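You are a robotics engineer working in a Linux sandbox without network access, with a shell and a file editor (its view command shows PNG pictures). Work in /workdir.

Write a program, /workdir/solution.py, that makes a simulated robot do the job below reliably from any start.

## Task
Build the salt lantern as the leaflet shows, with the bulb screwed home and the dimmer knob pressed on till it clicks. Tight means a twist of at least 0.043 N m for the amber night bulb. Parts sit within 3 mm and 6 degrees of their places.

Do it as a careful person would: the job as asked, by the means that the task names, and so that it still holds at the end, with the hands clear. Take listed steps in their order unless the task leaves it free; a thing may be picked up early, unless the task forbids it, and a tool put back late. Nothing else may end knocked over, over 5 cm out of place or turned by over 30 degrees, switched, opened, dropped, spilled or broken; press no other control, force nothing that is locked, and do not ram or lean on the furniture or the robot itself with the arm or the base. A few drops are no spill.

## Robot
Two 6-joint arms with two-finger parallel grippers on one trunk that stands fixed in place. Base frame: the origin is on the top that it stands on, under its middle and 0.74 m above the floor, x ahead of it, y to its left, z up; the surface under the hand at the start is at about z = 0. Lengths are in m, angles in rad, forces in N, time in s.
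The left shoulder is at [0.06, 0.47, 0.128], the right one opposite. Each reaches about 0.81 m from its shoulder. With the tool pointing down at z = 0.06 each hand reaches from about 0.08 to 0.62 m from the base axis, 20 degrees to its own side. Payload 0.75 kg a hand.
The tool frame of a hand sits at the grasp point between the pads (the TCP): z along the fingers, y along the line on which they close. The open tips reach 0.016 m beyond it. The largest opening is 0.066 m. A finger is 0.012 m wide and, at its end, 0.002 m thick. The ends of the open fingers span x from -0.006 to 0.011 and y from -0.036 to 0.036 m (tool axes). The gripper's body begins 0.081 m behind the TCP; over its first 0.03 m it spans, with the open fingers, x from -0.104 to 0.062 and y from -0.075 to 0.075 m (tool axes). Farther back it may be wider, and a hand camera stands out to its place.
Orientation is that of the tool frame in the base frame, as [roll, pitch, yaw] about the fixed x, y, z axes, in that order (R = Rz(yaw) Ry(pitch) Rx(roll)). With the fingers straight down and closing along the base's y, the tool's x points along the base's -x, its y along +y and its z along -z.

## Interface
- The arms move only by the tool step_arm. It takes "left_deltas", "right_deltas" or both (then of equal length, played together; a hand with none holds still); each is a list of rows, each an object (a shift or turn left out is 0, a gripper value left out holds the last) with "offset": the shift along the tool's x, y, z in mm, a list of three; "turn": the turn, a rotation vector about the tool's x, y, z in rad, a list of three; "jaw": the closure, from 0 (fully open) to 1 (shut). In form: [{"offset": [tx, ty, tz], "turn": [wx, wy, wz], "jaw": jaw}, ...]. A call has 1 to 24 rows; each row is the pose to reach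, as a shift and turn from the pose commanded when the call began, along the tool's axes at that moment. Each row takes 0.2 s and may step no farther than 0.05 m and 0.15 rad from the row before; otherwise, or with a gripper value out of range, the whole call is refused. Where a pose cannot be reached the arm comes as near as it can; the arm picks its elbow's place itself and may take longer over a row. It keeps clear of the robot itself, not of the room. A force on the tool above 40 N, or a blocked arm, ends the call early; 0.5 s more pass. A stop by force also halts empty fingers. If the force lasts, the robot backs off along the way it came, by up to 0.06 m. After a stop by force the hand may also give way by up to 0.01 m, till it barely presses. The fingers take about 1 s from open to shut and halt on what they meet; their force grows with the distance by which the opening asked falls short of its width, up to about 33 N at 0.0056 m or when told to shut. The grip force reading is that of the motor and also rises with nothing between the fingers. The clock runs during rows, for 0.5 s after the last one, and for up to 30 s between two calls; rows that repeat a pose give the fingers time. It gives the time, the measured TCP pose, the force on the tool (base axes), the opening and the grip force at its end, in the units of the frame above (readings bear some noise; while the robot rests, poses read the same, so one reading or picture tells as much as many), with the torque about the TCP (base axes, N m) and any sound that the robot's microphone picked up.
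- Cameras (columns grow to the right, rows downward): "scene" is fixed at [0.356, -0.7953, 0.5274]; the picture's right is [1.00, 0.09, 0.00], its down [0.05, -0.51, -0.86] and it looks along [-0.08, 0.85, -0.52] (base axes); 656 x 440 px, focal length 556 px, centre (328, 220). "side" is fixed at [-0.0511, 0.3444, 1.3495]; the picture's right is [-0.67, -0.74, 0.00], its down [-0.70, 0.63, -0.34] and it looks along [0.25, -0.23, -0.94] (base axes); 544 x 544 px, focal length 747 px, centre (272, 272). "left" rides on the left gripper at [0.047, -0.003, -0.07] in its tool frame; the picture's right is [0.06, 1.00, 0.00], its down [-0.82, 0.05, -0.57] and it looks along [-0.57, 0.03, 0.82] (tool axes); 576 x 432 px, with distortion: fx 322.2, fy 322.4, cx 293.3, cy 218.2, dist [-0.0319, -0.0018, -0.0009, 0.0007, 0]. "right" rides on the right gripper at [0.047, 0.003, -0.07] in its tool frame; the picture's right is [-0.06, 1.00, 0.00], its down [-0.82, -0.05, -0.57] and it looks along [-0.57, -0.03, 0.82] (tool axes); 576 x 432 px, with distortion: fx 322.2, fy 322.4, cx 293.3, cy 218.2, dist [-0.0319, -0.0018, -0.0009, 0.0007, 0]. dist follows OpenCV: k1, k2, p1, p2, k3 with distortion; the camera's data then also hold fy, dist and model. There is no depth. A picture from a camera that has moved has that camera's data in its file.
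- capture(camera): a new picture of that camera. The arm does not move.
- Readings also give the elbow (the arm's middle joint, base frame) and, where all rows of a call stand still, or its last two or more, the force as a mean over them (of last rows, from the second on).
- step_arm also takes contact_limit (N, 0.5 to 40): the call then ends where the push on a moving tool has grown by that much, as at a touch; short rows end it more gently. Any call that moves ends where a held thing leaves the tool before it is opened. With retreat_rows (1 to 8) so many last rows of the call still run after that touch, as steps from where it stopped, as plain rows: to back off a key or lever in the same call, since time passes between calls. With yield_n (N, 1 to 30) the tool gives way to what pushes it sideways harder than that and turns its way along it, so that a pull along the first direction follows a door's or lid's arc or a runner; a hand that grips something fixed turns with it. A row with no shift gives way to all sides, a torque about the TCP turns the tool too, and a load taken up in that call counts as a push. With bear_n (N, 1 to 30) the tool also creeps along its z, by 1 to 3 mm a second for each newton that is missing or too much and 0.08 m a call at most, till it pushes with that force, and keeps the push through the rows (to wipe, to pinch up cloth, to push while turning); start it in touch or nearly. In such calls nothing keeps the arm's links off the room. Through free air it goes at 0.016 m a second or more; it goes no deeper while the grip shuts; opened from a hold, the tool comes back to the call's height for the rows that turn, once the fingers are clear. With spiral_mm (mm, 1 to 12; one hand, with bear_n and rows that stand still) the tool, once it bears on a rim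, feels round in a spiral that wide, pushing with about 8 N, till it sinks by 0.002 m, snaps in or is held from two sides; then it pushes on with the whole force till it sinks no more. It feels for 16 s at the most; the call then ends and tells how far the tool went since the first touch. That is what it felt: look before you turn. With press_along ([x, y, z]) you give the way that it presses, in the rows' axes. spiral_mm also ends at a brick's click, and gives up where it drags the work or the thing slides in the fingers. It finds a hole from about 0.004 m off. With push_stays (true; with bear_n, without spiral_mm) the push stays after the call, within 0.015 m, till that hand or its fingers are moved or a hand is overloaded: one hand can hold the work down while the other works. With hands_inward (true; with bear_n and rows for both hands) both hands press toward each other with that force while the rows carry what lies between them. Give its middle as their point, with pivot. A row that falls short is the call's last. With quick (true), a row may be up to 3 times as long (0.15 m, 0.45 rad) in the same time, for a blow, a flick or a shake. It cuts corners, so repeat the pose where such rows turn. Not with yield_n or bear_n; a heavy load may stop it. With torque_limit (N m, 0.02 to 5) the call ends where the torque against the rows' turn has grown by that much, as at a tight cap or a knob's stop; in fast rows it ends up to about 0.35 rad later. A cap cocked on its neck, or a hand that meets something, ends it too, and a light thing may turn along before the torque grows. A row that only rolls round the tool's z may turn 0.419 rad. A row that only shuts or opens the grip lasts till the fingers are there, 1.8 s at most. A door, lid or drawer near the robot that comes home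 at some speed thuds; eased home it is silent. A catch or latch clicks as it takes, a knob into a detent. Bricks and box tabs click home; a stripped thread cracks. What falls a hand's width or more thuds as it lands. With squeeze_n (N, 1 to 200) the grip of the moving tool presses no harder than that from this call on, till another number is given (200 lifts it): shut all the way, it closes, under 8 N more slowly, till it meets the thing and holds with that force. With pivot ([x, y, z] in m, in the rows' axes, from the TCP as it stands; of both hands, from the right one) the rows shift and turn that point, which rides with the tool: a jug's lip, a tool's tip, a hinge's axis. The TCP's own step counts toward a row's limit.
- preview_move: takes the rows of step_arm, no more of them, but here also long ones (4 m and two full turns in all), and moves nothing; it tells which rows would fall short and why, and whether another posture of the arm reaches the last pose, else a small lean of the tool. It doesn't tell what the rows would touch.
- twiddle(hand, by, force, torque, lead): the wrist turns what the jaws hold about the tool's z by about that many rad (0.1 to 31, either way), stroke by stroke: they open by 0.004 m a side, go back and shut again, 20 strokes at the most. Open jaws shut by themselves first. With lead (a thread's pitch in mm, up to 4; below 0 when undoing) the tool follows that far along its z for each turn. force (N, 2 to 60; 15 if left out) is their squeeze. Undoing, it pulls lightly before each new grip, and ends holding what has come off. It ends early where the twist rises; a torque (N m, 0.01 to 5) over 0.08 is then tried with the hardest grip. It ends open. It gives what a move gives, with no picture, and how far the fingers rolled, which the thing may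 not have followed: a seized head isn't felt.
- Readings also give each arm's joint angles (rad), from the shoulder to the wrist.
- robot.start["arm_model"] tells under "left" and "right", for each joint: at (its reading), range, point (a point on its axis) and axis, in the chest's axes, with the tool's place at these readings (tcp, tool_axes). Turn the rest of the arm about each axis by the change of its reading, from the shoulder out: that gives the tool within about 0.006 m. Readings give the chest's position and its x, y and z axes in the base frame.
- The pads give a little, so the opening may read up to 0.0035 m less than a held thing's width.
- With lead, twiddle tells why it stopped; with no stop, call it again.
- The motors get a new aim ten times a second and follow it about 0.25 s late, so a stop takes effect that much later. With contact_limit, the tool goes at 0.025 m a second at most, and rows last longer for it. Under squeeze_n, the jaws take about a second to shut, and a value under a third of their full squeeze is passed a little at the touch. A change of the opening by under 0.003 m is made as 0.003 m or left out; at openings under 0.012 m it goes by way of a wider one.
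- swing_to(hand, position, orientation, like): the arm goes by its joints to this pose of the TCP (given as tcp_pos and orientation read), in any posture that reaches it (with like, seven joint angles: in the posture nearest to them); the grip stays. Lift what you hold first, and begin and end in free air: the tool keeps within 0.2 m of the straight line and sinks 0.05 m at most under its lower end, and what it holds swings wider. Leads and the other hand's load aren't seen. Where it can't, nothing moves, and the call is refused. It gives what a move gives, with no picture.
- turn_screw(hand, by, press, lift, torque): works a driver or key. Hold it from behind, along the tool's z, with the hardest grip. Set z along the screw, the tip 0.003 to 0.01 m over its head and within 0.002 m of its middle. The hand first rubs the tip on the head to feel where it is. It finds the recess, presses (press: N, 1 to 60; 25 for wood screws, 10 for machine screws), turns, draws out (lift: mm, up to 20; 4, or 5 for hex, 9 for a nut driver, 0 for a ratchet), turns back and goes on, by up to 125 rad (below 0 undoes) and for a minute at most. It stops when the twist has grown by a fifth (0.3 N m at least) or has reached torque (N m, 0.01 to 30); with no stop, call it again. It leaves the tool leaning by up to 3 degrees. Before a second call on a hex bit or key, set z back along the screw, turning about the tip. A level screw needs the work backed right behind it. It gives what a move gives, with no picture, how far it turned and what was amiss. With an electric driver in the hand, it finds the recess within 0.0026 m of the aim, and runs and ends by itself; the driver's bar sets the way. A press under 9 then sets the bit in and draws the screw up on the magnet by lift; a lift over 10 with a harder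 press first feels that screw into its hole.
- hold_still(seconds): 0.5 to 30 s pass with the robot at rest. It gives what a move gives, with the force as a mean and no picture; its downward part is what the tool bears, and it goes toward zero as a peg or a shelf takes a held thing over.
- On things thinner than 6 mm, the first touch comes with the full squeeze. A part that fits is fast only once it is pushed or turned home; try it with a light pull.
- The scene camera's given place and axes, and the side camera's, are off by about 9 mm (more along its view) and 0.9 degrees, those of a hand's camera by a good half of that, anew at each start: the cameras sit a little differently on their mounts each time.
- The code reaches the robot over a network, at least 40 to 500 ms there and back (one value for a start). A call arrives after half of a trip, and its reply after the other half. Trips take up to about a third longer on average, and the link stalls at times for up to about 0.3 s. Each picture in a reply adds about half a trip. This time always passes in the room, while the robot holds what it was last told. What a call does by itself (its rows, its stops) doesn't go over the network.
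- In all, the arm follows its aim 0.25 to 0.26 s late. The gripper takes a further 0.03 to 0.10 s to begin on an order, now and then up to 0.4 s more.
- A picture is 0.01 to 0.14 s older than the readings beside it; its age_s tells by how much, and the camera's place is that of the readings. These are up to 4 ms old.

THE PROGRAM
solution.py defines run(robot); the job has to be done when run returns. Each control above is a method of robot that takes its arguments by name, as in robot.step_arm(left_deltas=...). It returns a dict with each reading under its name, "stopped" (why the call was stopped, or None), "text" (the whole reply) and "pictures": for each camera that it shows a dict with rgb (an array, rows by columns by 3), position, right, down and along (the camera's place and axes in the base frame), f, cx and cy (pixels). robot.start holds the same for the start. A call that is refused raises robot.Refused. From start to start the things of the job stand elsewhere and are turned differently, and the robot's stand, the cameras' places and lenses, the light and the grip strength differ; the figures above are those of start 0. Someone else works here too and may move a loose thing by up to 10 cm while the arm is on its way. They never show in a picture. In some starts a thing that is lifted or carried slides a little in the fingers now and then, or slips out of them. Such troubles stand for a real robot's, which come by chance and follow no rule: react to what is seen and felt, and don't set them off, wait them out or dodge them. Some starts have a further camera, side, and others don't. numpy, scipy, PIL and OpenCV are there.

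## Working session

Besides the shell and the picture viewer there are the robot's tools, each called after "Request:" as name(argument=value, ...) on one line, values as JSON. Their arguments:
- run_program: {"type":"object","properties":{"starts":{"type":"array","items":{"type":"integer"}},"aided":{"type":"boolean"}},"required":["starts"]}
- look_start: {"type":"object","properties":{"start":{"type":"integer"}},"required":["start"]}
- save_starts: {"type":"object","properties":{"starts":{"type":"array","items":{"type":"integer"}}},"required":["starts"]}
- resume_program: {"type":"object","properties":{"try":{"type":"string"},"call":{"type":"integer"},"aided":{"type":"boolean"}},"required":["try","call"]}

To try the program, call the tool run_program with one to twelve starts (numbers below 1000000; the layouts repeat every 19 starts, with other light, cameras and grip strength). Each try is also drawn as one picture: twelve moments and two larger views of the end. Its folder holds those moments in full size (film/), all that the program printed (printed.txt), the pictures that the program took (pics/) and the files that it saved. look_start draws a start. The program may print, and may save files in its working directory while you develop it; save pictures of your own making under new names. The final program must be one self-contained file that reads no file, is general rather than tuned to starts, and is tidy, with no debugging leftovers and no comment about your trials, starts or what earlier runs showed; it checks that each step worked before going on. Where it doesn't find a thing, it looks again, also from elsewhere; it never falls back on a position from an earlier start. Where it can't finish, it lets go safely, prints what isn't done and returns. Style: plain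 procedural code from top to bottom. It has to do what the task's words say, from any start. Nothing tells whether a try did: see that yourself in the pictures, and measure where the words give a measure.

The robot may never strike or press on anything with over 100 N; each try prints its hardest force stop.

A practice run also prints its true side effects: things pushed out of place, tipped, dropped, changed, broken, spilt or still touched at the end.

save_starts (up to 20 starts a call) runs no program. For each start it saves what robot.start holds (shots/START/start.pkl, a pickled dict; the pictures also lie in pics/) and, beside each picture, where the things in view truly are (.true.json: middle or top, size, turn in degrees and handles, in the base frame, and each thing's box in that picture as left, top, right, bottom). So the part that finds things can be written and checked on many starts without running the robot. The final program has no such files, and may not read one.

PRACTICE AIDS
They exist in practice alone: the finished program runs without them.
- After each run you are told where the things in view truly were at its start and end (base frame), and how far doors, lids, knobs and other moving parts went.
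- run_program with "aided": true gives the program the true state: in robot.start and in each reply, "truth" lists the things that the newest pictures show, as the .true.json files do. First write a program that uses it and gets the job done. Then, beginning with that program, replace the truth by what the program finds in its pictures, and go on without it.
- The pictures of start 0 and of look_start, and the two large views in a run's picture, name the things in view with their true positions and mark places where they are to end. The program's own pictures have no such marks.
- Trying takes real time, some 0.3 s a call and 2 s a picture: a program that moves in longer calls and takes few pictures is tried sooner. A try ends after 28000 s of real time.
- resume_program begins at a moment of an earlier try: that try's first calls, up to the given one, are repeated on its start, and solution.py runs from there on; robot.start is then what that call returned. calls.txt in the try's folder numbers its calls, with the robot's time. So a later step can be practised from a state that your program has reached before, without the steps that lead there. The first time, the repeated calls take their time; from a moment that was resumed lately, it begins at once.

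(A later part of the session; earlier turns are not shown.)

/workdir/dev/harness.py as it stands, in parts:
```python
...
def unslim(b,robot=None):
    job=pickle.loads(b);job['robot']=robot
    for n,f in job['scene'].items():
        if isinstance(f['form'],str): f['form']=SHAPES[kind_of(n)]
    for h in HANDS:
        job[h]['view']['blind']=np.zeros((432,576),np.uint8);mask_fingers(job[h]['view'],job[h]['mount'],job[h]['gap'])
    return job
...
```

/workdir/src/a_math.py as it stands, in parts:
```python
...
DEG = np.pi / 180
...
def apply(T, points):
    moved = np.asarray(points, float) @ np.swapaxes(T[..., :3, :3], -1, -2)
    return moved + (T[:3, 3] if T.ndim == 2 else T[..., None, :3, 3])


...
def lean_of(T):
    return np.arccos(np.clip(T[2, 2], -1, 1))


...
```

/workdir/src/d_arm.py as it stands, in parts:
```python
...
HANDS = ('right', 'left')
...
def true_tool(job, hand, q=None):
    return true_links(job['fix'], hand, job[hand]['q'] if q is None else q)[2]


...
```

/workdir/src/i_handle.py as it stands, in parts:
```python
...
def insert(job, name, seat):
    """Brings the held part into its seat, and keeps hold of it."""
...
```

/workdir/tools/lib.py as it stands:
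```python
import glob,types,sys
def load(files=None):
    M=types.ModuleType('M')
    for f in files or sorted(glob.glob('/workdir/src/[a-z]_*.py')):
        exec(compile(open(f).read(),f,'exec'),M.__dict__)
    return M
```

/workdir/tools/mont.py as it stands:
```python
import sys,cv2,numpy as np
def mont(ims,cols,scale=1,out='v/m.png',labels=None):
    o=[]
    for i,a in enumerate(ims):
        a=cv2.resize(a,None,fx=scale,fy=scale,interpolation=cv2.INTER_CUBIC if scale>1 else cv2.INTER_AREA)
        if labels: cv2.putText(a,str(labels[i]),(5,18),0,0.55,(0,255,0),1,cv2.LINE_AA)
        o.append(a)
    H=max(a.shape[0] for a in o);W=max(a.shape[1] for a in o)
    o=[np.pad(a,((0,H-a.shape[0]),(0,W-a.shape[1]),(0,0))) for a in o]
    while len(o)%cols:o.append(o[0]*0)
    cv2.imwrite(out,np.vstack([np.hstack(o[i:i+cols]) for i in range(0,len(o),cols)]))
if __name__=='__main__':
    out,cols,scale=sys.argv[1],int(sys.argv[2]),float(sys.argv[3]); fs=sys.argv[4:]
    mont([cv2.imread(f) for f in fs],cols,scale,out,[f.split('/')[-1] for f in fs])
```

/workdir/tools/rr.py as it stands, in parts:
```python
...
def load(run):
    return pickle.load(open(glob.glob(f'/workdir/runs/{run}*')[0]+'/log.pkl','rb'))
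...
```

```bash
cd /workdir && cat src/b_edges.py
```

```text
# ---------------------------------------------------------------- shapes: edges to look for, solids that hide them

def edge(a, b, face, other, step=2.5 * MM):
    """Rows of point, tangent and the normals of the two faces that meet there."""
    a, b = np.asarray(a, float), np.asarray(b, float)
    count = int(np.clip(np.linalg.norm(b - a) / step + 0.37, 2, 40))
    part = (np.arange(count)[:, None] + 0.75) / (count + 0.5)
    return np.hstack([a + part * (b - a), np.tile(np.r_[unit(b - a), face, other], (count, 1))])


def rectangle(x, y, wide, deep):
    return [(x + sx * wide / 2, y + sy * deep / 2) for sx, sy in ((-1, -1), (1, -1), (1, 1), (-1, 1))]


def prism(outline, low, high, step=2.5 * MM, foot=True):
    """The edges of an upright prism whose outline runs anticlockwise."""
    ring = np.array([(x, y, 0.0) for x, y in outline])
    out = unit(np.cross(np.roll(ring, -1, 0) - ring, UP))
    rows = []
    for i, (a, b) in enumerate(zip(ring, np.roll(ring, -1, 0))):
        rows.append(edge(a + high * UP, b + high * UP, UP, out[i], step))
        if foot:
            rows.append(edge(a + low * UP, b + low * UP, -UP, out[i], step))
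        if np.cross(out[i - 1], out[i])[2] > 0:
            rows.append(edge(a + low * UP, a + high * UP, out[i - 1], out[i], 1.6 * step))
    return np.vstack(rows)


def pit(outline, z, step=2.5 * MM):
    """The rim of a hole with straight sides."""
    ring = np.array([(x, y, z) for x, y in outline])
    return np.vstack([edge(a, b, UP, UP, step) for a, b in zip(ring, np.roll(ring, -1, 0))])


def circle(x, y, z, radius, count):
    """A round edge that is seen from above."""
    angle = (np.arange(count) + 0.5) * 2 * np.pi / count
    out = np.c_[np.cos(angle), np.sin(angle), np.zeros(count)]
    return np.hstack([np.array([x, y, z]) + radius * out, np.cross(UP, out), np.tile(np.r_[UP, UP], (count, 1))])


def lathe(x, y, profile, step=2 * MM):
    """A convex turned body, given as (radius, z): its corners and the spacing of the points on its contour."""
    angle = np.arange(48) * np.pi / 24
    return np.vstack([np.c_[x + r * np.cos(angle), y + r * np.sin(angle), np.full(48, z)] for r, z in profile]), step


def block(x, y, wide, deep, low, high, round_=False):
    return (x, y, (low + high) / 2, wide / 2, deep / 2, (high - low) / 2, round_)


def rod(x, y, radius, low, high):
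    return block(x, y, 2 * radius, 2 * radius, low, high, True)


def shape(edges=(), solids=(), turned=(), rounding=0.0):
    return {'edges': np.vstack([np.zeros((0, 12)), *edges]), 'solids': np.array(solids, float).reshape(-1, 7),
            'turned': turned, 'rounding': rounding}


def outline_of(form, eye):
    """The points and tangents of a shape's edges and contours that face an eye, in the shape's axes."""
    rows = form['edges']
    ray = unit(eye - rows[:, :3])
    a, b = (ray * rows[:, 6:9]).sum(1), (ray * rows[:, 9:12]).sum(1)
    low, high = np.minimum(a, b), np.maximum(a, b)
    out, grazed = rows[:, 6:9] + rows[:, 9:12], unit(np.cross(rows[:, 3:6], ray))
    bulge = np.where(low[:, None] > 0, unit(out), grazed * np.sign((grazed * out).sum(1))[:, None])
    keep = (high > 0.04) & ~((low > 0) & (low < 0.09))
    points, tangents = [(rows[:, :3] + form['rounding'] * (bulge - out))[keep]], [rows[keep, 3:6]]
    for corners, step in form['turned']:
        ahead = corners.mean(0) - eye
        side = unit(np.cross(ahead, (0.31, 0.53, 0.79)))
        plane = (corners - eye) @ np.column_stack([side, unit(np.cross(ahead, side))])
        plane *= ahead @ ahead / np.maximum((corners - eye) @ ahead, 1e-6)[:, None]
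        hull = cv2.convexHull(np.float32(plane / MM), returnPoints=False).ravel()
        hull = np.r_[hull, hull[0]]
        run = np.r_[0, np.cumsum(np.linalg.norm(np.diff(plane[hull], axis=0), axis=1))]
        at = np.linspace(0, run[-1], int(np.clip(run[-1] / step, 8, 200)), endpoint=False) + step / 3
        points.append(np.column_stack([np.interp(at, run, corners[hull, k]) for k in range(3)]))
        tangents.append(unit(np.diff(corners[hull], axis=0))[np.minimum(np.searchsorted(run, at), len(run) - 1) - 1])
    return np.vstack(points), np.vstack(tangents)


def hidden_by(solids, points, eye, grow):
    """Which of the lines from the points to the eye cross one of the solids."""
    if not len(solids) or not len(points):
        return np.zeros(len(points), bool)
    start = points[:, None, :] - solids[None, :, :3]
    way = (eye - points)[:, None, :] + 1e-12
    half = np.maximum(solids[None, :, 3:6] + grow, 1e-5)
    t0, t1 = (-half - start) / way, (half - start) / way
    enter, leave = np.minimum(t0, t1).max(2), np.maximum(t0, t1).min(2)
    a = (way[..., :2] ** 2).sum(2)
    b = (way[..., :2] * start[..., :2]).sum(2)
    root = b * b - a * ((start[..., :2] ** 2).sum(2) - half[..., 0] ** 2)
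    width = np.sqrt(np.maximum(root, 0))
    is_round = solids[None, :, 6] > 0
    enter = np.where(is_round, np.maximum(enter, (-b - width) / a), enter)
    leave = np.where(is_round, np.minimum(leave, (-b + width) / a), leave)
    return (np.maximum(enter, 0) < np.minimum(leave, 1)).any(1)


# ---------------------------------------------------------------- pictures

def make_view(picture):
    rgb = np.asarray(picture['rgb'])
    image = cv2.GaussianBlur(rgb.astype(np.float32), (0, 0), 0.6)
    axes = np.column_stack([picture['right'], picture['down'], picture['along']]).astype(float)
    u, _, v = np.linalg.svd(axes)
    return {'rgb': rgb, 'image': image, 'given': pose(picture['position'], u @ v),
            'focal': np.array([picture['f'], picture.get('fy', picture['f'])], float),
            'centre': np.array([picture['cx'], picture['cy']], float) - 0.5,
            'dist': np.asarray(picture.get('dist', np.zeros(5)), float),
            'blind': np.zeros(rgb.shape[:2], np.uint8)}


def project(view, points):
    """Pixels of points given in the camera's axes."""
    xy = points[..., :2] / np.maximum(points[..., 2:], 1e-3)
    k1, k2, p1, p2, k3 = view['dist'][:5]
    x, y = xy[..., 0], xy[..., 1]
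    r2 = np.minimum(x * x + y * y, 2.0)
    gain = 1 + r2 * (k1 + r2 * (k2 + r2 * k3))
    bent = np.stack([x * gain + 2 * p1 * x * y + p2 * (r2 + 2 * x * x),
                     y * gain + 2 * p2 * x * y + p1 * (r2 + 2 * y * y)], -1)
    return bent * view['focal'] + view['centre']


def rays(view, pixels):
    """Directions, in the camera's axes and at depth one, of pixels."""
    pixels = np.asarray(pixels, float)
    out = np.concatenate([(pixels - view['centre']) / view['focal'], np.ones(pixels.shape[:-1] + (1,))], -1)
    for _ in range(4):
        out[..., :2] += (pixels - project(view, out)) / view['focal']
    return out


def on_level(view, camera, pixels, z):
    way = rays(view, pixels) @ camera[:3, :3].T
    return camera[:3, 3] + way * ((z - camera[2, 3]) / np.minimum(way[..., 2:], -1e-3))


def in_sight(view, pixels, border=4):
    high, wide = view['blind'].shape
    x, y = np.rint(np.clip(pixels[..., 0], -9, 9999)).astype(int), np.rint(np.clip(pixels[..., 1], -9, 9999)).astype(int)
    inside = (x >= border) & (x < wide - border) & (y >= border) & (y < high - border)
    return inside & (view['blind'][np.clip(y, 0, high - 1), np.clip(x, 0, wide - 1)] == 0)


def sample(image, pixels):
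    grid = pixels.astype(np.float32).reshape(len(pixels), -1, 2)
    values = cv2.remap(image, grid[..., 0], grid[..., 1], cv2.INTER_LINEAR, borderMode=cv2.BORDER_REPLICATE)
    return values.reshape(pixels.shape[:-1] + image.shape[2:])


def edge_peaks(view, pixels, normals, reach):
    """Across each expected edge: the offsets of the colour steps within reach, and how clear each is."""
    steps = np.arange(-reach - 2, reach + 3)
    along = np.c_[-normals[:, 1], normals[:, 0]]
    grid = (pixels[:, None, None] + steps[None, :, None, None] * normals[:, None, None]
            + np.array([-1.5, 0, 1.5])[None, None, :, None] * along[:, None, None])
    colours = sample(view['image'], grid)
    line = colours.mean(2)
    across = np.linalg.norm(line[:, 2:] - line[:, :-2], axis=2) / 2
    sideways = np.linalg.norm(colours[:, 1:-1, 2] - colours[:, 1:-1, 0], axis=2) / 3
    before, here, after = across[:, :-2], across[:, 1:-1], across[:, 2:]
    offsets = steps[2:-2] + np.clip(0.5 * (before - after) / np.minimum(before - 2 * here + after, -1e-6), -0.5, 0.5)
    contrast = np.maximum(here - 1.2, 0) / (line[:, 2:-2].mean(2) + 40)
    clear = contrast ** 2 / (contrast ** 2 + 0.04 ** 2) * np.exp(-(sideways[:, 1:-1] / (0.5 * here + 0.5)) ** 2)
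    clear = clear * ((here >= before) & (here > after))
    best = np.argsort(-clear, axis=1)[:, :5]
    return np.take_along_axis(offsets, best, 1), np.take_along_axis(clear, best, 1)


# ---------------------------------------------------------------- fitting shapes to pictures
# A scene maps names to frames. A frame has a pose 'at' in its parent's axes, an expected pose 'guess',
# the doubt of that guess along and about its own axes (0 holds it), and perhaps a shape.

def frame(at, doubt=0.0, form=None, parent=None, use=1.0):
    return {'at': at.copy(), 'guess': at.copy(), 'doubt': np.zeros(6) + doubt, 'form': form,
            'parent': parent, 'use': use}


def doubt_of(across, along, lean, spin):
    """A doubt from millimetres across and along z, and degrees of lean and of spin about z."""
    return np.array([across * MM, across * MM, along * MM, lean * DEG, lean * DEG, spin * DEG])


def chain(scene, name):
    return [] if name is None else [name] + chain(scene, scene[name]['parent'])


def world_of(scene, name):
    return np.eye(4) if name is None else world_of(scene, scene[name]['parent']) @ scene[name]['at']


def visible_edges(scene, camera_name, view):
    """For each shape in use: its unhidden edge points (own axes), their pixels and normals in the picture."""
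    camera = world_of(scene, camera_name)
    things = {n: inv(camera) @ world_of(scene, n) for n, f in scene.items()
              if f['form'] is not None and n not in chain(scene, camera_name)}
    backs = {n: inv(T) for n, T in things.items()}
    found = {}
    for name, T in things.items():
        if not scene[name]['use'] or scene[name].get('only in', camera_name) != camera_name:
            continue
        points, tangents = outline_of(scene[name]['form'], backs[name][:3, 3])
        seen = apply(T, points)
        pixels = project(view, seen)
        way = project(view, apply(T, points + tangents * 1e-4)) - pixels
        keep = (seen[:, 2] > 0.02) & in_sight(view, pixels)
        keep &= np.linalg.norm(way, axis=1) * seen[:, 2] / view['focal'][0] > 0.12e-4
        for other, back in backs.items():
            if keep.any():
                keep[keep] = ~hidden_by(scene[other]['form']['solids'], apply(back, seen[keep]), back[:3, 3],
                                        -0.3 * MM if other == name else -0.1 * MM)
        if keep.any():
            way = unit(way[keep])
            found[name] = (points[keep], pixels[keep], np.c_[way[:, 1], -way[:, 0]])
    return found


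def match(scene, views, reach):
    pairs = []
    for camera_name, view in views.items():
        for name, (points, pixels, normals) in visible_edges(scene, camera_name, view).items():
            offsets, clear = edge_peaks(view, pixels, normals, reach)
            pairs.append({'camera': camera_name, 'name': name, 'points': points, 'normals': normals,
                          'steps': (pixels * normals).sum(1)[:, None] + offsets, 'clear': clear})
    return pairs


def misfit(scene, views, pair, blur):
    """Per edge point: how far the likeliest colour step lies from it, and the belief in that step."""
    camera = world_of(scene, pair['camera'])
    spots = apply(world_of(scene, pair['name']), pair['points'])
    seen = apply(inv(camera), spots)
    gaps = pair['steps'] - (project(views[pair['camera']], seen) * pair['normals']).sum(1)[:, None]
    odds = pair['clear'] * np.exp(-0.5 * (gaps / blur) ** 2)
    total = odds.sum(1)
    return (odds * gaps).sum(1) / (total + 1e-9), total / (total + 0.15), spots, seen, camera


def fit(scene, views, reaches=(8, 4, 3)):
    """Moves the doubted frames till their shapes' edges lie on the colour steps of the pictures.
    Leaves in each frame its 'support' (the share of its edge points that found a step), the 'count' of
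    these points and the 'spread' (covariance) that is left."""
    free = [n for n, f in scene.items() if f['doubt'].any()]
    slot = {n: slice(6 * i, 6 * i + 6) for i, n in enumerate(free)}
    stiffness = np.concatenate([1 / np.maximum(scene[n]['doubt'], 1e-7) ** 2 for n in free] + [np.zeros(0)])
    normal, pairs = np.diag(stiffness), []
    for reach in reaches:
        pairs = match(scene, views, reach)
        for blur in np.geomspace(reach / 2, max(0.8, reach / 5), 4) if free else ():
            normal = np.diag(stiffness)
            pull = -stiffness * np.concatenate([six_of(inv(scene[n]['guess']) @ scene[n]['at']) for n in free])
            frames = {n: world_of(scene, n) for n in free}
            for pair in pairs:
                gap, belief, spots, seen, camera = misfit(scene, views, pair, blur)
                slope = pair['normals'] * views[pair['camera']]['focal'] / seen[:, 2:]
                slope = np.c_[slope, -(slope * seen[:, :2]).sum(1) / seen[:, 2]] @ camera[:3, :3].T
                rows = np.zeros((len(gap), len(stiffness)))
                for sign, end in ((1, pair['name']), (-1, pair['camera'])):
                    for n in chain(scene, end):
                        if n in slot:
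                            R, origin = frames[n][:3, :3], frames[n][:3, 3]
                            rows[:, slot[n]] += sign * np.hstack([slope @ R, np.cross(spots - origin, slope) @ R])
                weight = belief * scene[pair['name']]['use'] / (0.7 + 0.5 * blur) ** 2
                normal += rows.T @ (rows * weight[:, None])
                pull += rows.T @ (weight * gap)
            step = np.linalg.solve(normal, pull)
            for n in free:
                scene[n]['at'] = scene[n]['at'] @ nudge(step[slot[n]])
    spread = np.linalg.inv(normal) if free else None
    for name, f in scene.items():
        beliefs = [misfit(scene, views, p, 0.9)[1] for p in pairs if name in (p['name'], p['camera'])]
        beliefs = np.concatenate(beliefs + [np.zeros(0)])
        f['count'] = len(beliefs)
        f['support'] = float((beliefs > 0.5).mean()) if len(beliefs) else 0.0
        f['spread'] = spread[slot[name], slot[name]] if name in slot else np.zeros((6, 6))


def edge_maps(view, slack):
    """For eight directions, a picture of how clear an edge of that direction lies within slack pixels."""
    key = ('maps', slack)
    if key not in view:
        smooth = cv2.GaussianBlur(view['image'], (0, 0), 0.8)
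        dx, dy = cv2.Sobel(smooth, cv2.CV_32F, 1, 0) / 8, cv2.Sobel(smooth, cv2.CV_32F, 0, 1) / 8
        xx, yy, xy = (dx * dx).sum(2), (dy * dy).sum(2), (dx * dy).sum(2)
        contrast = np.maximum(np.sqrt(xx + yy) - 1, 0) / (smooth.mean(2) + 40)
        clear = contrast ** 2 / (contrast ** 2 + 0.05 ** 2) * (view['blind'] == 0)
        angle = 0.5 * np.arctan2(2 * xy, xx - yy)
        maps = []
        for k in range(8):
            layer = (clear * np.exp(-(wrap(angle - k * np.pi / 8, np.pi) / 0.3) ** 2)).astype(np.float32)
            layer = cv2.dilate(layer, np.ones((slack | 1, slack | 1), np.uint8))
            layer = cv2.GaussianBlur(layer, (0, 0), 0.4 * slack)
            layer -= cv2.blur(layer, (8 * slack + 15, 8 * slack + 15))
            layer[view['blind'] > 0] = 0
            maps.append(np.pad(layer[1:-1, 1:-1], 1))
        view[key] = np.array(maps)
    return view[key]


def edge_score(view, pixels, normals, slack):
    """The mean clearness of edges at the pixels, over the last axis of points."""
    maps = edge_maps(view, slack)
    bins = np.rint(np.arctan2(normals[..., 1], normals[..., 0]) / (np.pi / 8)).astype(int) % 8
    x = np.clip(pixels[..., 0] + 0.5, 0, maps.shape[2] - 1).astype(int)
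    y = np.clip(pixels[..., 1] + 0.5, 0, maps.shape[1] - 1).astype(int)
    return maps[bins, y, x].mean(-1)


def best_few(scores, places, apart, count):
    """The indices of the highest scores whose places lie apart."""
    scores, picks = scores.astype(float), []
    while len(picks) < count and np.isfinite(scores.max()):
        picks.append(int(scores.argmax()))
        scores[np.linalg.norm(places - places[picks[-1]], axis=1) < apart] = -np.inf
    return picks


def camera_guesses(scene, camera_name, view, span, roll, stray=0.0, count=5):
    """Moves of a camera that lay the scene's edges on those of its picture: turns by up to span pixels and roll,
    and shifts by the stray."""
    found = visible_edges(scene, camera_name, view)
    if not found:
        return np.eye(4)[None]
    back = inv(world_of(scene, camera_name))
    points = np.vstack([apply(back @ world_of(scene, name), f[0]) for name, f in found.items()])
    every = len(points) // 200 + 1
    points, normals = points[::every], np.vstack([f[2] for f in found.values()])[::every]
    steps = np.arange(-span, span + 1, 3) / view['focal'][0]
    turns = np.column_stack(grid_of(steps, steps, np.linspace(-roll, roll, 2 * int(roll / (1.2 * DEG)) + 1)))
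    axes = Rotation.from_rotvec(turns).as_matrix()
    places, moves, scores = [], [], []
    for offset in np.column_stack(grid_of(*[np.unique([-stray, 0, stray])] * 3)):
        sway = rot(np.cross(offset, UP) / np.median(points[:, 2]))
        places.append(np.c_[turns * (1, 1, 0.4), np.tile(4 * offset, (len(turns), 1))])
        moves.append(pose(offset, sway @ axes))
        scores += [edge_score(view, project(view, (points - offset) @ sway @ part), normals, 3)
                   for part in np.array_split(axes, len(axes) // 1000 + 1)]
    return np.vstack(moves)[best_few(np.concatenate(scores), np.vstack(places), 7 / view['focal'][0], count)]


def from_above(view, camera, z, xs, ys):
    """The picture laid on the level z."""
    x, y = np.meshgrid(xs, ys)
    seen = apply(inv(camera), np.stack([x, y, np.full_like(x, z)], -1))
    pixels = project(view, seen)
    return {'image': sample(view['image'], pixels), 'blind': np.uint8(~in_sight(view, pixels) | (seen[..., 2] < 0.05))}


def search(view, camera, marks, z, yaws, area, count, slack=3, cell=2 * MM):
    """The level poses at height z, within the area (x and y from, to), at which the marks (rows of edge point and
    tangent) lie best on the edges of the picture."""
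    rim = int(np.hypot(marks[:, 0], marks[:, 1]).max() / cell) + 2
    xs, ys = (np.arange(low - rim * cell, high + rim * cell, cell) for low, high in (area[:2], area[2:]))
    levels = np.round(marks[:, 2], 3)
    maps = {level: edge_maps(from_above(view, camera, z + level, xs, ys), slack) for level in set(levels)}
    high, wide = len(ys) - 2 * rim, len(xs) - 2 * rim
    found = []
    for yaw in yaws:
        cells = np.rint(marks[:, :3] @ spun(yaw, 2).T / cell).astype(int) + rim
        bins = np.rint((np.arctan2(marks[:, 4], marks[:, 3]) + yaw + np.pi / 2) / (np.pi / 8)).astype(int) % 8
        total = np.zeros((high, wide), np.float32)
        for (i, j, _), k, level in zip(cells, bins, levels):
            total += maps[level][k, j:j + high, i:i + wide]
        for _ in range(count):
            _, score, _, (i, j) = cv2.minMaxLoc(total)
            found.append((score, xs[i + rim], ys[j + rim], yaw))
            cv2.circle(total, (i, j), 6, -1e3, -1)
    score, x, y, yaw = np.array(found).T
    places = np.c_[x, y, 0.04 * np.cos(yaw), 0.04 * np.sin(yaw)]
    return [flat(x[i], y[i], z, yaw[i]) for i in best_few(score, places, 0.012, count)]
```

```bash
cd /workdir && cat src/d_arm.py dev/harness.py dev/common.py tools/rr.py tools/build.py tools/ed.py
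```

```text
# ---------------------------------------------------------------- the arms' geometry

HANDS = ('right', 'left')
OTHER = {'right': 'left', 'left': 'right'}
SHOULDER = {'right': np.array([0.06, -0.47, 0.128]), 'left': np.array([0.06, 0.47, 0.128])}
UPPER_ARM = np.array([0.05955, 0.0, 0.3])
FOREARM = 0.3
WRIST_TO_TCP = 0.1998
WIDEST = 0.066
LOWEST = np.array([-2.4, -1.1, 0.42, -2.4, 0.2, -2.95])
HIGHEST = np.array([2.4, 1.17, 2.7, 2.4, 2.12, 2.95])


def links_of(hand, q):
    """The elbow, the wrist and the tool's pose at these joint angles."""
    upper = spun(q[..., 0], 2) @ spun(q[..., 1], 1)
    fore = upper @ spun(q[..., 2], 1)
    axes = fore @ spun(q[..., 3], 2) @ spun(q[..., 4], 1) @ spun(q[..., 5], 2)
    elbow = SHOULDER[hand] + upper @ UPPER_ARM
    wrist = elbow + FOREARM * fore[..., 2]
    return elbow, wrist, pose(wrist + WRIST_TO_TCP * axes[..., 2], axes)


def joints_of(hand, tool):
    """The joint angles of a tool pose, elbow up and wrist bent forward; out of reach, the arm is straight."""
    wrist = tool[..., :3, 3] - WRIST_TO_TCP * tool[..., :3, 2] - SHOULDER[hand]
    upper, kink = np.linalg.norm(UPPER_ARM), np.arctan2(UPPER_ARM[0], UPPER_ARM[2])
    bend = np.arccos(np.clip(((wrist ** 2).sum(-1) - upper ** 2 - FOREARM ** 2) / (2 * upper * FOREARM), -1, 1))
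    waist = np.arctan2(wrist[..., 1], wrist[..., 0])
    lift = (np.arctan2(np.hypot(wrist[..., 0], wrist[..., 1]), wrist[..., 2]) - kink
            - np.arctan2(FOREARM * np.sin(bend), upper + FOREARM * np.cos(bend)))
    rest = np.swapaxes(spun(waist, 2) @ spun(lift + bend + kink, 1), -1, -2) @ tool[..., :3, :3]
    return np.stack([waist, lift, bend + kink, np.arctan2(rest[..., 1, 2], rest[..., 0, 2]),
                     np.arccos(np.clip(rest[..., 2, 2], -1, 1)), np.arctan2(rest[..., 2, 1], -rest[..., 2, 0])], -1)


def strain_of(q):
    """A cost for joint angles near their limits, infinite beyond them."""
    room = np.minimum(q - LOWEST, HIGHEST - q)
    cost = (np.maximum(0, 1 - room / (0.3, 0.1, 0.4, 0.8, 0.25, 0.15)) ** 2).sum(-1)
    return np.where(room.min(-1) > 0, cost, np.inf)


# ---------------------------------------------------------------- where the hands truly are
# The motors' readings are off by some degrees. job['fix'] holds, for each arm, the offsets of its joints, of its
# base, of its tool and a rest that holds only near the last posture seen; then the board's x, y and yaw.
# Every picture in which a hand's camera finds known things corrects it (a Kalman filter).

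FIX_OF = {'right': slice(0, 24), 'left': slice(24, 48)}
LOCAL_DOUBT = doubt_of(0.4, 0.4, 0.12, 0.12)
ARM_DOUBT = np.r_[0.02, 0.02, 0.04, 0.05, 0.04, 0.05, doubt_of(4, 3, 0.6, 0.3), doubt_of(1.5, 2, 0.4, 0.4), LOCAL_DOUBT]


def fix_parts(fix, hand):
    joints, base, tool, local = fix[FIX_OF[hand]].reshape(4, 6)
    return joints, pose(SHOULDER[hand]) @ nudge(base) @ pose(-SHOULDER[hand]), nudge(tool + local)


def true_links(fix, hand, q):
    joints, base, tool = fix_parts(fix, hand)
    elbow, wrist, read = links_of(hand, q + joints)
    return apply(base, elbow), apply(base, wrist), base @ read @ tool


def true_tool(job, hand, q=None):
    return true_links(job['fix'], hand, job[hand]['q'] if q is None else q)[2]


def joints_to(job, hand, target):
    """The readings at which the tool truly has this pose."""
    joints, base, tool = fix_parts(job['fix'], hand)
    return joints_of(hand, inv(base) @ target @ inv(tool)) - joints


def over_board(fix, hand, q):
    return inv(flat(fix[48], fix[49], 0.0, fix[50])) @ true_links(fix, hand, q)[2]


def fix_slopes(fix, hand, q):
    back = inv(over_board(fix, hand, q))
    slopes = np.zeros((6, len(fix)))
    for i in np.r_[FIX_OF[hand], 48:51]:
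        slopes[:, i] = six_of(back @ over_board(fix + 1e-5 * (np.arange(len(fix)) == i), hand, q)) / 1e-5
    return slopes


def age_fix(job, hand):
    """Lets the local part of the fix fade with the way that the arm has gone since it was last seen."""
    arm = job[hand]
    keep = 0.95 * np.exp(-0.5 * (np.linalg.norm(arm['q'] - arm['seen at']) / 0.4) ** 2)
    local = np.arange(FIX_OF[hand].stop - 6, FIX_OF[hand].stop)
    job['fix'][local] *= keep
    job['spread'][local] *= keep
    job['spread'][:, local] *= keep
    job['spread'][local, local] += (1 - keep ** 2) * LOCAL_DOUBT ** 2
    arm['seen at'] = arm['q']


def tool_doubt(job, hand):
    slopes = fix_slopes(job['fix'], hand, job[hand]['q'])
    return np.sqrt(np.diag(slopes @ job['spread'] @ slopes.T))


def correct_fix(job, hand, seen, spread):
    """Takes in a sighting of the tool's pose over the board, unless it is too far from what was expected."""
    noise = 3 * spread + np.diag(doubt_of(0.15, 0.15, 0.06, 0.06) ** 2)
    fix, q = job['fix'], job[hand]['q']
    for _ in range(3):
        slopes = fix_slopes(fix, hand, q)
        news = six_of(inv(over_board(fix, hand, q)) @ seen) + slopes @ (fix - job['fix'])
        weight = np.linalg.inv(slopes @ job['spread'] @ slopes.T + noise)
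        gain = job['spread'] @ slopes.T @ weight
        fix = job['fix'] + gain @ news
    surprise = news @ weight @ news
    if surprise < 60:
        job['fix'], job['spread'] = fix, job['spread'] - gain @ slopes @ job['spread']
    return surprise < 60


# ---------------------------------------------------------------- the arms' bulk

FINGER_BALLS = MM * np.array([(-1, 2, 14, 2.5), (6, 2, 14, 2.5), (-3, 5, 2, 5), (7, 5, 2, 5), (-7, 9, -12, 7.5),
                              (8, 9, -12, 7.5), (-11, 13, -28, 10), (8, 13, -28, 10), (-16, 18, -48, 13),
                              (8, 18, -48, 13), (-22, 24, -70, 16), (8, 24, -70, 16)])
BODY_BALLS = MM * np.array([(x, y, -97, 18) for x in (-28, 0, 28) for y in (-58, -29, 0, 29, 58)]
                           + [(50, -12, -82, 18), (50, 12, -82, 18), (-88, 0, -110, 29), (-58, 0, -115, 26),
                              (0, 0, -135, 45), (0, 0, -170, 42), (0, 0, -200, 42)])


def hand_balls(gap):
    """Balls (x, y, z, radius in the tool's axes) that fill the fingers and the gripper's body."""
    finger = FINGER_BALLS + (0, gap / 2, 0, 0)
    return np.vstack([finger, finger * (1, -1, 1, 1), BODY_BALLS])


def hand_shape(gap):
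    steps = MM * np.array([(2, 3, 15, 7, 2, 16), (0, 7, 28, 14, -14, 2), (-2, 13, 40, 22, -38, -14),
                           (-5, 23, 62, 38, -81, -38)])
    fingers = [block(x, side * (gap / 2 + y), *rest) for x, y, *rest in steps for side in (-1, 1)]
    return shape(solids=fingers + [block(0, 0, 0.090, 0.150, -0.115, -0.081), block(0.050, 0, 0.036, 0.056, -0.100, -0.064),
                                   block(-0.075, 0, 0.076, 0.050, -0.138, -0.086), rod(0, 0, 0.045, -0.240, -0.115)])


def limb(start, end, radius):
    along = unit(end - start)
    across = unit(np.cross(along, (0.1, 0.9, 0.3)))
    return frame(pose(start, np.column_stack([across, np.cross(along, across), along])), use=0,
                 form=shape(solids=[rod(0, 0, radius, -radius, np.linalg.norm(end - start) + radius)]))


def place_arms(job):
    """Brings the board and the arms in the scene up to date."""
    scene = job['scene']
    if 'board' in scene:
        scene['board']['at'] = flat(job['fix'][48], job['fix'][49], 0.0, job['fix'][50])
    for hand in HANDS:
        elbow, wrist, tool = true_links(job['fix'], hand, job[hand]['q'])
        scene[hand] = frame(tool, form=hand_shape(job[hand]['gap']), use=0)
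        scene[hand + ' eye'] = frame(job[hand]['mount'], parent=hand)
        scene[hand + ' forearm'] = limb(elbow, wrist, 0.04)
        scene[hand + ' upper arm'] = limb(SHOULDER[hand], elbow, 0.05)
import pickle,time,traceback,copy,os,sys
np.set_printoptions(precision=1,suppress=True,linewidth=200)
DEV={'n':0,'calls':[],'looks':[],'marks':{},'log':[],'t0':time.time()}
SIX=np.array([1e3,1e3,1e3,1/DEG,1/DEG,1/DEG])
def log(*a):
    DEV['log'].append(f"[{DEV['n']}] "+' '.join(f'{x:.2f}' if isinstance(x,(float,np.floating)) else str(x) for x in a))
def slim(job):
    j={k:v for k,v in job.items() if k not in('robot','reply')}
    for h in HANDS: j[h]={**j[h],'view':{k:v for k,v in j[h]['view'].items() if k in('focal','centre','dist')}}
    j['scene']={n:{**f,'form':'kit' if f['form'] is SHAPES.get(kind_of(n),0) else f['form']} for n,f in j['scene'].items()}
    return pickle.dumps(j)
def unslim(b,robot=None):
    job=pickle.loads(b);job['robot']=robot
    for n,f in job['scene'].items():
        if isinstance(f['form'],str): f['form']=SHAPES[kind_of(n)]
    for h in HANDS:
        job[h]['view']['blind']=np.zeros((432,576),np.uint8);mask_fingers(job[h]['view'],job[h]['mount'],job[h]['gap'])
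    return job
class Proxy:
    def __init__(s,r): s.r=r;s.start=r.start;s.Refused=r.Refused
    def __getattr__(s,name):
        def call(**kw):
            try: out=getattr(s.r,name)(**kw)
            except s.Refused as e: log('REFUSED',name,e);raise
            DEV['n']+=1
            keep={k:v for k,v in out.items() if k!='pictures'};keep['pictures']={c:{k:v for k,v in p.items() if k!='rgb'} for c,p in out.get('pictures',{}).items()}
            for c,p in out.get('pictures',{}).items(): keep['pictures'][c]['png']=cv2.imencode('.png',np.asarray(p['rgb']),[cv2.IMWRITE_PNG_COMPRESSION,1])[1]
            DEV['calls'].append((DEV['n'],name,kw,keep))
            if out.get('truth'): DEV['truth']=out['truth']
            if name!='capture':
                extra=[l for l in out['text'].split('\n') if not l.startswith(('time:','left_','right_','chest ','left joints allow','right joints allow')) and l.strip()]
                if extra or out['stopped']: log('SAYS',name,out['stopped'],' | '.join(extra)[:400])
            return out
        return call
def mark(job,label):
    DEV['marks'][label]=(DEV['n'],slim(job));log('MARK',label,'cpu',time.process_time(),'wall',time.time()-DEV['t0'])
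def resume(robot,run,label):
    n,b=pickle.load(open(f'/workdir/runs/{run}/marks.pkl','rb'))[label];job=unslim(b,robot);DEV['n']=n
    job['reply']=robot.start
    return job
_look=look
def look(job,*hands):
    before=slim(job);views=_look(job,*hands);DEV['looks'].append((DEV['n'],hands,before,slim(job)))
    job['located']=all(job[h]['located'] for h in hands);log('look',hands,[job[h]['located'] for h in hands],' '.join(f"{n.replace(' ','')}:{f['support']:.2f}/{f['count']}" for n,f in job['scene'].items() if f.get('count',0)>=12 and(f['support']<0.8 or n in('board','plinth') or f['parent'] in HANDS)))
    return views
_correct=correct_fix
def correct_fix(job,hand,seen,spread):
    d=six_of(inv(over_board(job['fix'],hand,job[hand]['q']))@seen)*SIX;ok=_correct(job,hand,seen,spread)
    if not ok or DEV.get('verbose'): log('fix',hand,ok,d.round(2).tolist())
    return ok
_run=globals().get('run')
def run(robot):
    try: (globals().get('experiment') or _run)(Proxy(robot))
    except SystemExit: pass
    except Exception: log(traceback.format_exc());print(traceback.format_exc()[-700:])
    finally:
        log('END cpu',time.process_time())
        open('log.txt','w').write('\n'.join(DEV['log'])+'\n');pickle.dump(DEV['marks'],open('marks.pkl','wb'))
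        pickle.dump({k:DEV[k] for k in('calls','looks')},open('log.pkl','wb'))
def say_truth(word):
    log('   truth',[(t['centre'],t['yaw'],t['tilt']) for t in DEV.get('truth',[]) if word in t['name']])
def state(job,hand):
    r=job['reply']
    return f"F {np.array(r.get(hand+'_mean force',r[hand+'_force']))} gap {job[hand]['gap']*1e3:.1f}"
def tilt_of(G): return np.degrees(np.arctan2(np.hypot(G[0,2],G[1,2]),-G[2,2]))*np.sign(G[2,0])
def slip_of(f): return six_of(pose(-PAD)@f['at']@inv(f['gripped'])@pose(PAD))*SIX
def wrapped(fn):
    old=globals()[fn.__name__]
    return lambda *a,**kw:fn(old,*a,**kw)
def spy(fn): globals()[fn.__name__]=wrapped(fn);return globals()[fn.__name__]
@spy
def look(old,job,*hands):
    v=old(job,*hands);name=load_of(job,hands[0])
    if job['located']: DEV['log'].pop()
    if name:
        f=job['scene'][name];log('   look  off',off_seat(job,name,DEV['aimed'])*SIX if 'aimed' in DEV and len(hands)>1 else '','slip',slip_of(f),f"{f['support']:.2f}/{f['count']}")
    return v
@spy
def carry(old,job,name,poses,*a,**kw):
    r=old(job,name,poses,*a,**kw);DEV['aimed']=poses[-1]
    log('   carry off',off_seat(job,name,poses[-1])*SIX,state(job,job['scene'][name]['parent']));return r
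@spy
def enter(old,job,name,seat,toward,aside):
    ok=old(job,name,seat,toward,aside);log('ENTER',name,ok,depth_in(job,name,seat)*1e3);return ok
@spy
def pick_up(old,job,name,hand,hold):
    log('PICK',name,hand,f'tilt {tilt_of(hold):.0f} z {apply(hold,PAD)[2]*1e3:.0f}');old(job,name,hand,hold)
    log('   got',six_of(job['scene'][name]['at']@hold)[:3]*1e3,state(job,hand))
@spy
def eye_up(old,job,name,*hands):
    a=world_of(job['scene'],name)
    try: old(job,name,*hands)
    finally:
        f=job['scene'][name];d=six_of(inv(a)@world_of(job['scene'],name))*SIX
        if name!='plinth' or f['support']<.72: log('   eye',name,d,f"{f['support']:.2f}/{f['count']}")
@spy
def insert(old,job,name,seat):
    mark(job,name+' held');old(job,name,seat);mark(job,name+' in')
@spy
def bear_down(old,job,hand,*a):
    r=old(job,hand,*a);log('   press',state(job,hand));return r
@spy
def do_step(old,job,step):
    DEV['steps']=DEV.get('steps',0)+1;mark(job,f"step {DEV['steps']}");before=set(job['built'].values())
    if step==DEV.get('stop'): raise SystemExit
    try: old(job,step)
    except Setback as e: log('SETBACK',step,e);raise
    for (kind,k),n in job['built'].items():
        if n not in before: f=job['scene'][n];log('BUILT',n,k,min((six_of(inv(s)@f['at'])*SIX for s in seats_of(kind,k)[0]),key=lambda d:abs(d[5])),f"{f['support']:.2f}/{f['count']}")
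def go_on(job,limit=4):
    n=0
    while whats_left(job) and n<limit:
        try: do_step(job,whats_left(job)[0]);n=0
        except Setback as e: print('Setback:',e);n+=1
"""offline access to a harness run"""
import sys;sys.path.insert(0,'/workdir/tools')
import lib,glob,pickle,cv2,numpy as np
from mont import mont
import dbg
M=lib.load(sorted(glob.glob('/workdir/src/[a-z]_*.py'))+['/workdir/dev/harness.py']);globals().update({k:v for k,v in M.__dict__.items() if k[0]!='_'})
def load(run):
    return pickle.load(open(glob.glob(f'/workdir/runs/{run}*')[0]+'/log.pkl','rb'))
def picture(D,n):
    c=[c for c in D['calls'] if c[0]==n][0];(h,p),=c[3]['pictures'].items()
    return h,{**p,'rgb':cv2.imdecode(p['png'],1)}
def at_look(D,n,after=True):
    n,hands,a,b=[l for l in D['looks'] if l[0]>=n][0];job=unslim(b if after else a);views={}
    for k,h in enumerate(hands):
        h,p=picture(D,n-len(hands)+1+k);v=make_view(p);job[h]['view']=mask_fingers(v,job[h]['mount'],job[h]['gap']);views[h+' eye']=v
        job[h]['q']=joints_of(h,v['given']@inv(job[h]['given mount']))
    place_arms(job)
    return job,views
def show(run,ns,cols=2,scale=1.3,crop=None,dots=True,out='v/a.png'):
    D=load(run);ims=[];lab=[]
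    for n in ns or [l[0] for l in D['looks']]:
        job,views=at_look(D,n)
        for e,v in views.items():
            a=dbg.draw(M,job['scene'] if dots else {e:frame(np.eye(4))},e,v,scale)
            if crop: a=a[int(crop[1]*scale):int(crop[3]*scale),int(crop[0]*scale):int(crop[2]*scale)]
            ims.append(a);lab.append(f'{n} {e}')
    mont(ims,cols,1,out,lab)
if __name__=='__main__':
    import argparse;p=argparse.ArgumentParser();p.add_argument('run');p.add_argument('ns',type=int,nargs='*');p.add_argument('-c',type=int,default=2);p.add_argument('-s',type=float,default=1.2);p.add_argument('-x',type=int,nargs=4);p.add_argument('-n',action='store_true');a=p.parse_args()
    show(a.run,a.ns,a.c,a.s,a.x,not a.n)
import sys,glob
parts=[open(f).read().rstrip('\n') for f in sorted(glob.glob('/workdir/src/[a-z]_*.py'))]
if len(sys.argv)>1: parts+=[open(f'/workdir/dev/{n}.py').read() for n in ['harness','common']+sys.argv[1:]]
open('/workdir/solution.py','w').write('\n\n\n'.join(parts)+'\n')
compile(open('/workdir/solution.py').read(),'solution.py','exec')
def sub(path,a,b):
    s=open(path).read();assert s.count(a)==1,(path,a[:60],s.count(a));open(path,'w').write(s.replace(a,b))
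def func(path,name,new):
    """replace top-level def (or remove if new is empty)"""
    import re
    s=open(path).read();m=re.search(r'^def '+name+r'\(.*?(?=^\S|\Z)',s,re.S|re.M) if False else None
    lines=s.split('\n');i=[k for k,l in enumerate(lines) if l.startswith(f'def {name}(')];assert len(i)==1,(path,name,i);i=i[0];j=i+1
    while j<len(lines) and(lines[j]=='' or lines[j][0]==' '): j+=1
    out=lines[:i]+(new.strip('\n').split('\n')+['',''] if new.strip() else [])+lines[j:]
    open(path,'w').write('\n'.join(out).rstrip('\n')+'\n')
```

```bash
cd /workdir && ls runs | tail -12 && cut -c1-200 runs/019_start5/log.txt | head -120
```

```text
014_start0
015_start0
015_start1
015_start2
016_start1
017_start1
018_start0
018_start1
018_start2
019_start0
019_start3
019_start5
[31] MARK step 1 cpu 10.14 wall 61.68
[31] PICK knob right tilt 0 z 11
[34] look ('right',) [False] board:1.00/20
[34]    eye knob [-0.3  0.9  0.3  0.2  1.4  0. ] 0.88/73
[36] look ('right',) [False] board:1.00/20 bulb:0.74/31
[36]    eye knob [-0.5  0.1  0.4  0.1  0.6  0. ] 0.91/74
[39]    got [-0.9  0.  -0.6] F [1.5 0.9 2.6] gap 23.8
[41] look ('right',) [False] board:1.00/15 bulb:0.12/32 knob:0.95/44
[41]    look  off  slip [ 0.6 -0.1 -3.6  0.2 -7.1 -0. ] 0.95/44
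[45]    look  off  slip [ 0.6 -0.3 -3.6  0.1 -7.2  0. ] 0.90/42
[45] PICK knob left tilt 120 z 11
[49]    eye knob [-0.2  0.1 -0.1 -0.  -0.   0. ] 0.62/8
[51]    eye knob [-0.  0.  0.  0.  0. -0.] 0.62/8
[54]    got [-0.2  0.  -1.1] F [ 0.1 -0.7  1.9] gap 24.4
[57]    look  off  slip [-0.  0. -0.  0.  0.  0.] 0.33/9
[57] SETBACK knob the knob cannot be handed over
[57] MARK step 2 cpu 16.92 wall 153.78
[57] SETBACK knob the knob cannot be handed over
[57] MARK step 3 cpu 18.08 wall 154.97
[57] SETBACK knob the knob cannot be handed over
[57] MARK step 4 cpu 19.24 wall 156.17
[57] SETBACK knob the knob cannot be handed over
[57] MARK step 5 cpu 20.38 wall 157.35
[57] SETBACK knob the knob cannot be handed over
[57] MARK step 6 cpu 21.53 wall 158.52
[57] SETBACK knob the knob cannot be handed over
[59] END cpu 23.43
```

View /workdir/start0/pics/000_scene.png

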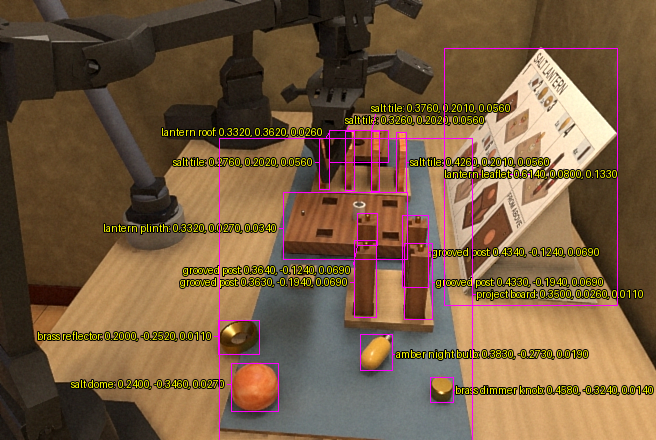

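```bash
cd /workdir && cat tools/t_held.py; cat > /tmp/q1.py <<'E'
import sys;sys.path.insert(0,'/workdir/tools')
from rr import *
for run in sys.argv[2:]:
    D=load(run);print(run)
    tr={c[0]:c[3].get('truth') for c in D['calls']}
    for n,hands,a,b in D['looks']:
        job=unslim(b);sc=job['scene'];name=sys.argv[1]
        if name not in sc or sc[name]['parent'] not in HANDS: continue
        t=[t for t in tr[n] or [] if name in t['name']]
        W=true_tool(job,sc[name]['parent'])@sc[name]['carried']
        h={'knob':.008,'reflector':.006,'bulb':.03,'dome':.021}[name]
        print(n,hands,'est',apply(W,(0,0,h))*1e3,f'lean {lean_of(W)/DEG:.1f}',f"{sc[name]['support']:.2f}/{sc[name]['count']}",[(x['centre'],x['tilt']) for x in t], 'board',job['fix'][48:50]*1e3,[x['centre'] for x in tr[n] or [] if 'board' in x['name']])
E
python3 /tmp/q1.py knob 019_start5 019_start3 | cut -c1-220 | head -50
```

```text
"""replays the looks at held parts of one kind with the present code, against the truth"""
from rr import *
import sys
TN={'tile':'salt tile','post':'grooved post','roof':'lantern roof','dome':'salt dome','bulb':'amber night bulb','knob':'brass dimmer knob','reflector':'brass reflector'}
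def patch(job):
    for n,f in job['scene'].items():
        if f['form'] is not None: f['form'].setdefault('rounding',0.0)
def replay(run,kind,verbose=True):
    D=load(run);last={};out=[]
    for n,hands,a,b in D['looks']:
        job=unslim(a);name=load_of(job,hands[0])
        if not name or kind_of(name)!=kind: continue
        job,views=at_look(D,n,False);old=unslim(b);patch(job);f=job['scene'][name]
        f.setdefault('gripped',inv(job['G']));f['at']=f['carried']=last.get(name,f['gripped']);f['doubt']=np.zeros(6)
        M.take_view=lambda job,hand:views[hand+' eye']
        M._look(job,*hands);last[name]=f['at']
        tr=[c for c in D['calls'] if c[0]==n][0][3].get('truth') or []
        row=[]
        for j in(old,job):
            T=held_at(j,name);c=apply(T,(0,0,{'tile':.05,'post':.063,'roof':.006}[kind]));P=world_of(j['scene'],'plinth')
            tp=[t for t in tr if t['name']=='lantern plinth'];tt=[t for t in tr if t['name']==TN[kind]]
            if not tp or not tt: break
            d=np.array(tp[0]['centre'])-apply(P,(0,-.018,-.002));t=min(tt,key=lambda t:np.linalg.norm(np.array(t['centre'])-c))
            row.append(np.r_[T[:3,:3].T@(c+d-np.array(t['centre']))*1e3,lean_of(T)/DEG-t['tilt']])
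        if len(row)==2 and len(hands)>1:
            out.append(row)
            if verbose: print(n,name,row[0],row[1],'slip',six_of(pose(-PAD)@f['at']@job['G']@pose(PAD))*SIX,f"{f['support']:.2f}/{f['count']}")
    return np.array(out)
if __name__=='__main__':
    for run in sys.argv[2:]:
        o=replay(run,sys.argv[1],len(sys.argv)<5);print(run,'rms old',np.sqrt((o[:,0]**2).mean(0)),'new',np.sqrt((o[:,1]**2).mean(0)))
019_start5
41 ('right',) est [ 340.  -360.1   47.7] lean 5.0 0.95/44 [([0.344, -0.361, 0.045], 0)] board [295.2   9.6] [[0.298, 0.009, 0.011]]
45 ('right',) est [ 207.2 -101.6  142.9] lean 108.9 0.90/42 [([0.213, -0.103, 0.144], 106)] board [295.2   9.5] [[0.298, 0.009, 0.011]]
57 ('left',) est [ 207.5 -101.5  139.2] lean 109.2 0.33/9 [([0.212, -0.1, 0.144], 105)] board [295.4   9.7] [[0.298, 0.009, 0.011]]
019_start3
44 ('left',) est [200.  -21.3  29.6] lean 2.4 0.91/45 [([0.204, -0.017, 0.029], 1)] board [356.2  90.7] [[0.358, 0.096, 0.011]]
47 ('left',) est [213.6   2.  147.3] lean 79.9 0.91/45 [([0.215, 0.006, 0.147], 80)] board [356.2  90.7] [[0.358, 0.096, 0.011]]
59 ('right',) est [211.9   2.9 143.1] lean 79.8 0.90/10 [([0.216, 0.007, 0.147], 80)] board [356.2  90.6] [[0.358, 0.096, 0.011]]
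65 ('right',) est [ 218.2 -103.1  140.9] lean 40.4 0.80/10 [([0.222, -0.102, 0.145], 40)] board [356.2  90.7] [[0.358, 0.096, 0.011]]
77 ('left',) est [ 218.9 -108.   144.7] lean 41.5 0.91/47 [([0.223, -0.104, 0.144], 40)] board [356.3  90.7] [[0.358, 0.096, 0.011]]
84 ('left', 'right') est [244.6 118.4  59. ] lean 2.5 0.94/52 [([0.246, 0.122, 0.058], 3)] board [356.4  90.8] [[0.358, 0.096, 0.011]]
87 ('left', 'right') est [243.4 115.3  50.9] lean 29.1 0.95/37 [([0.244, 0.118, 0.049], 34)] board [356.4  90.9] [[0.358, 0.096, 0.011]]
93 ('left',) est [350.7   2.8 139.1] lean 84.7 0.86/36 [([0.352, 0.008, 0.139], 83)] board [356.4  90.9] [[0.358, 0.096, 0.011]]
104 ('right',) est [348.3   2.7 136.3] lean 79.4 0.90/29 [([0.351, 0.008, 0.135], 83)] board [356.4  90.9] [[0.358, 0.096, 0.011]]
108 ('right',) est [212.6  -6.  135.4] lean 19.8 0.97/30 [([0.214, -0.001, 0.135], 25)] board [356.4  90.9] [[0.358, 0.096, 0.011]]
120 ('left',) est [209.4  -4.1 132. ] lean 22.1 0.93/46 [([0.213, -0.001, 0.131], 25)] board [356.4  90.9] [[0.358, 0.096, 0.011]]
124 ('left',) est [212.6 -97.6 141.6] lean 79.1 0.82/45 [([0.215, -0.094, 0.141], 78)] board [356.4  90.9] [[0.358, 0.096, 0.011]]
136 ('right',) est [211.9 -98.3 140.3] lean 78.7 0.90/10 [([0.216, -0.094, 0.141], 78)] board [356.5  91. ] [[0.358, 0.096, 0.011]]
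142 ('right',) est [ 217.8 -104.6  139.8] lean 40.2 0.90/10 [([0.221, -0.101, 0.141], 38)] board [356.5  91. ] [[0.358, 0.096, 0.011]]
154 ('left',) est [ 216.1 -105.7  140.8] lean 39.2 0.93/46 [([0.22, -0.102, 0.14], 38)] board [356.5  91. ] [[0.358, 0.096, 0.011]]
162 ('left', 'right') est [245.3 119.3  58.1] lean 2.8 0.88/58 [([0.247, 0.123, 0.058], 0)] board [356.6  91.1] [[0.358, 0.096, 0.011]]
165 ('left', 'right') est [246.4 117.9  46.3] lean 0.4 0.95/55 [([0.248, 0.121, 0.046], 3)] board [356.7  91.1] [[0.358, 0.096, 0.011]]
168 ('left', 'right') est [246.6 118.   45.4] lean 0.3 0.91/56 [([0.248, 0.121, 0.045], 2)] board [356.7  91.1] [[0.358, 0.096, 0.011]]
```

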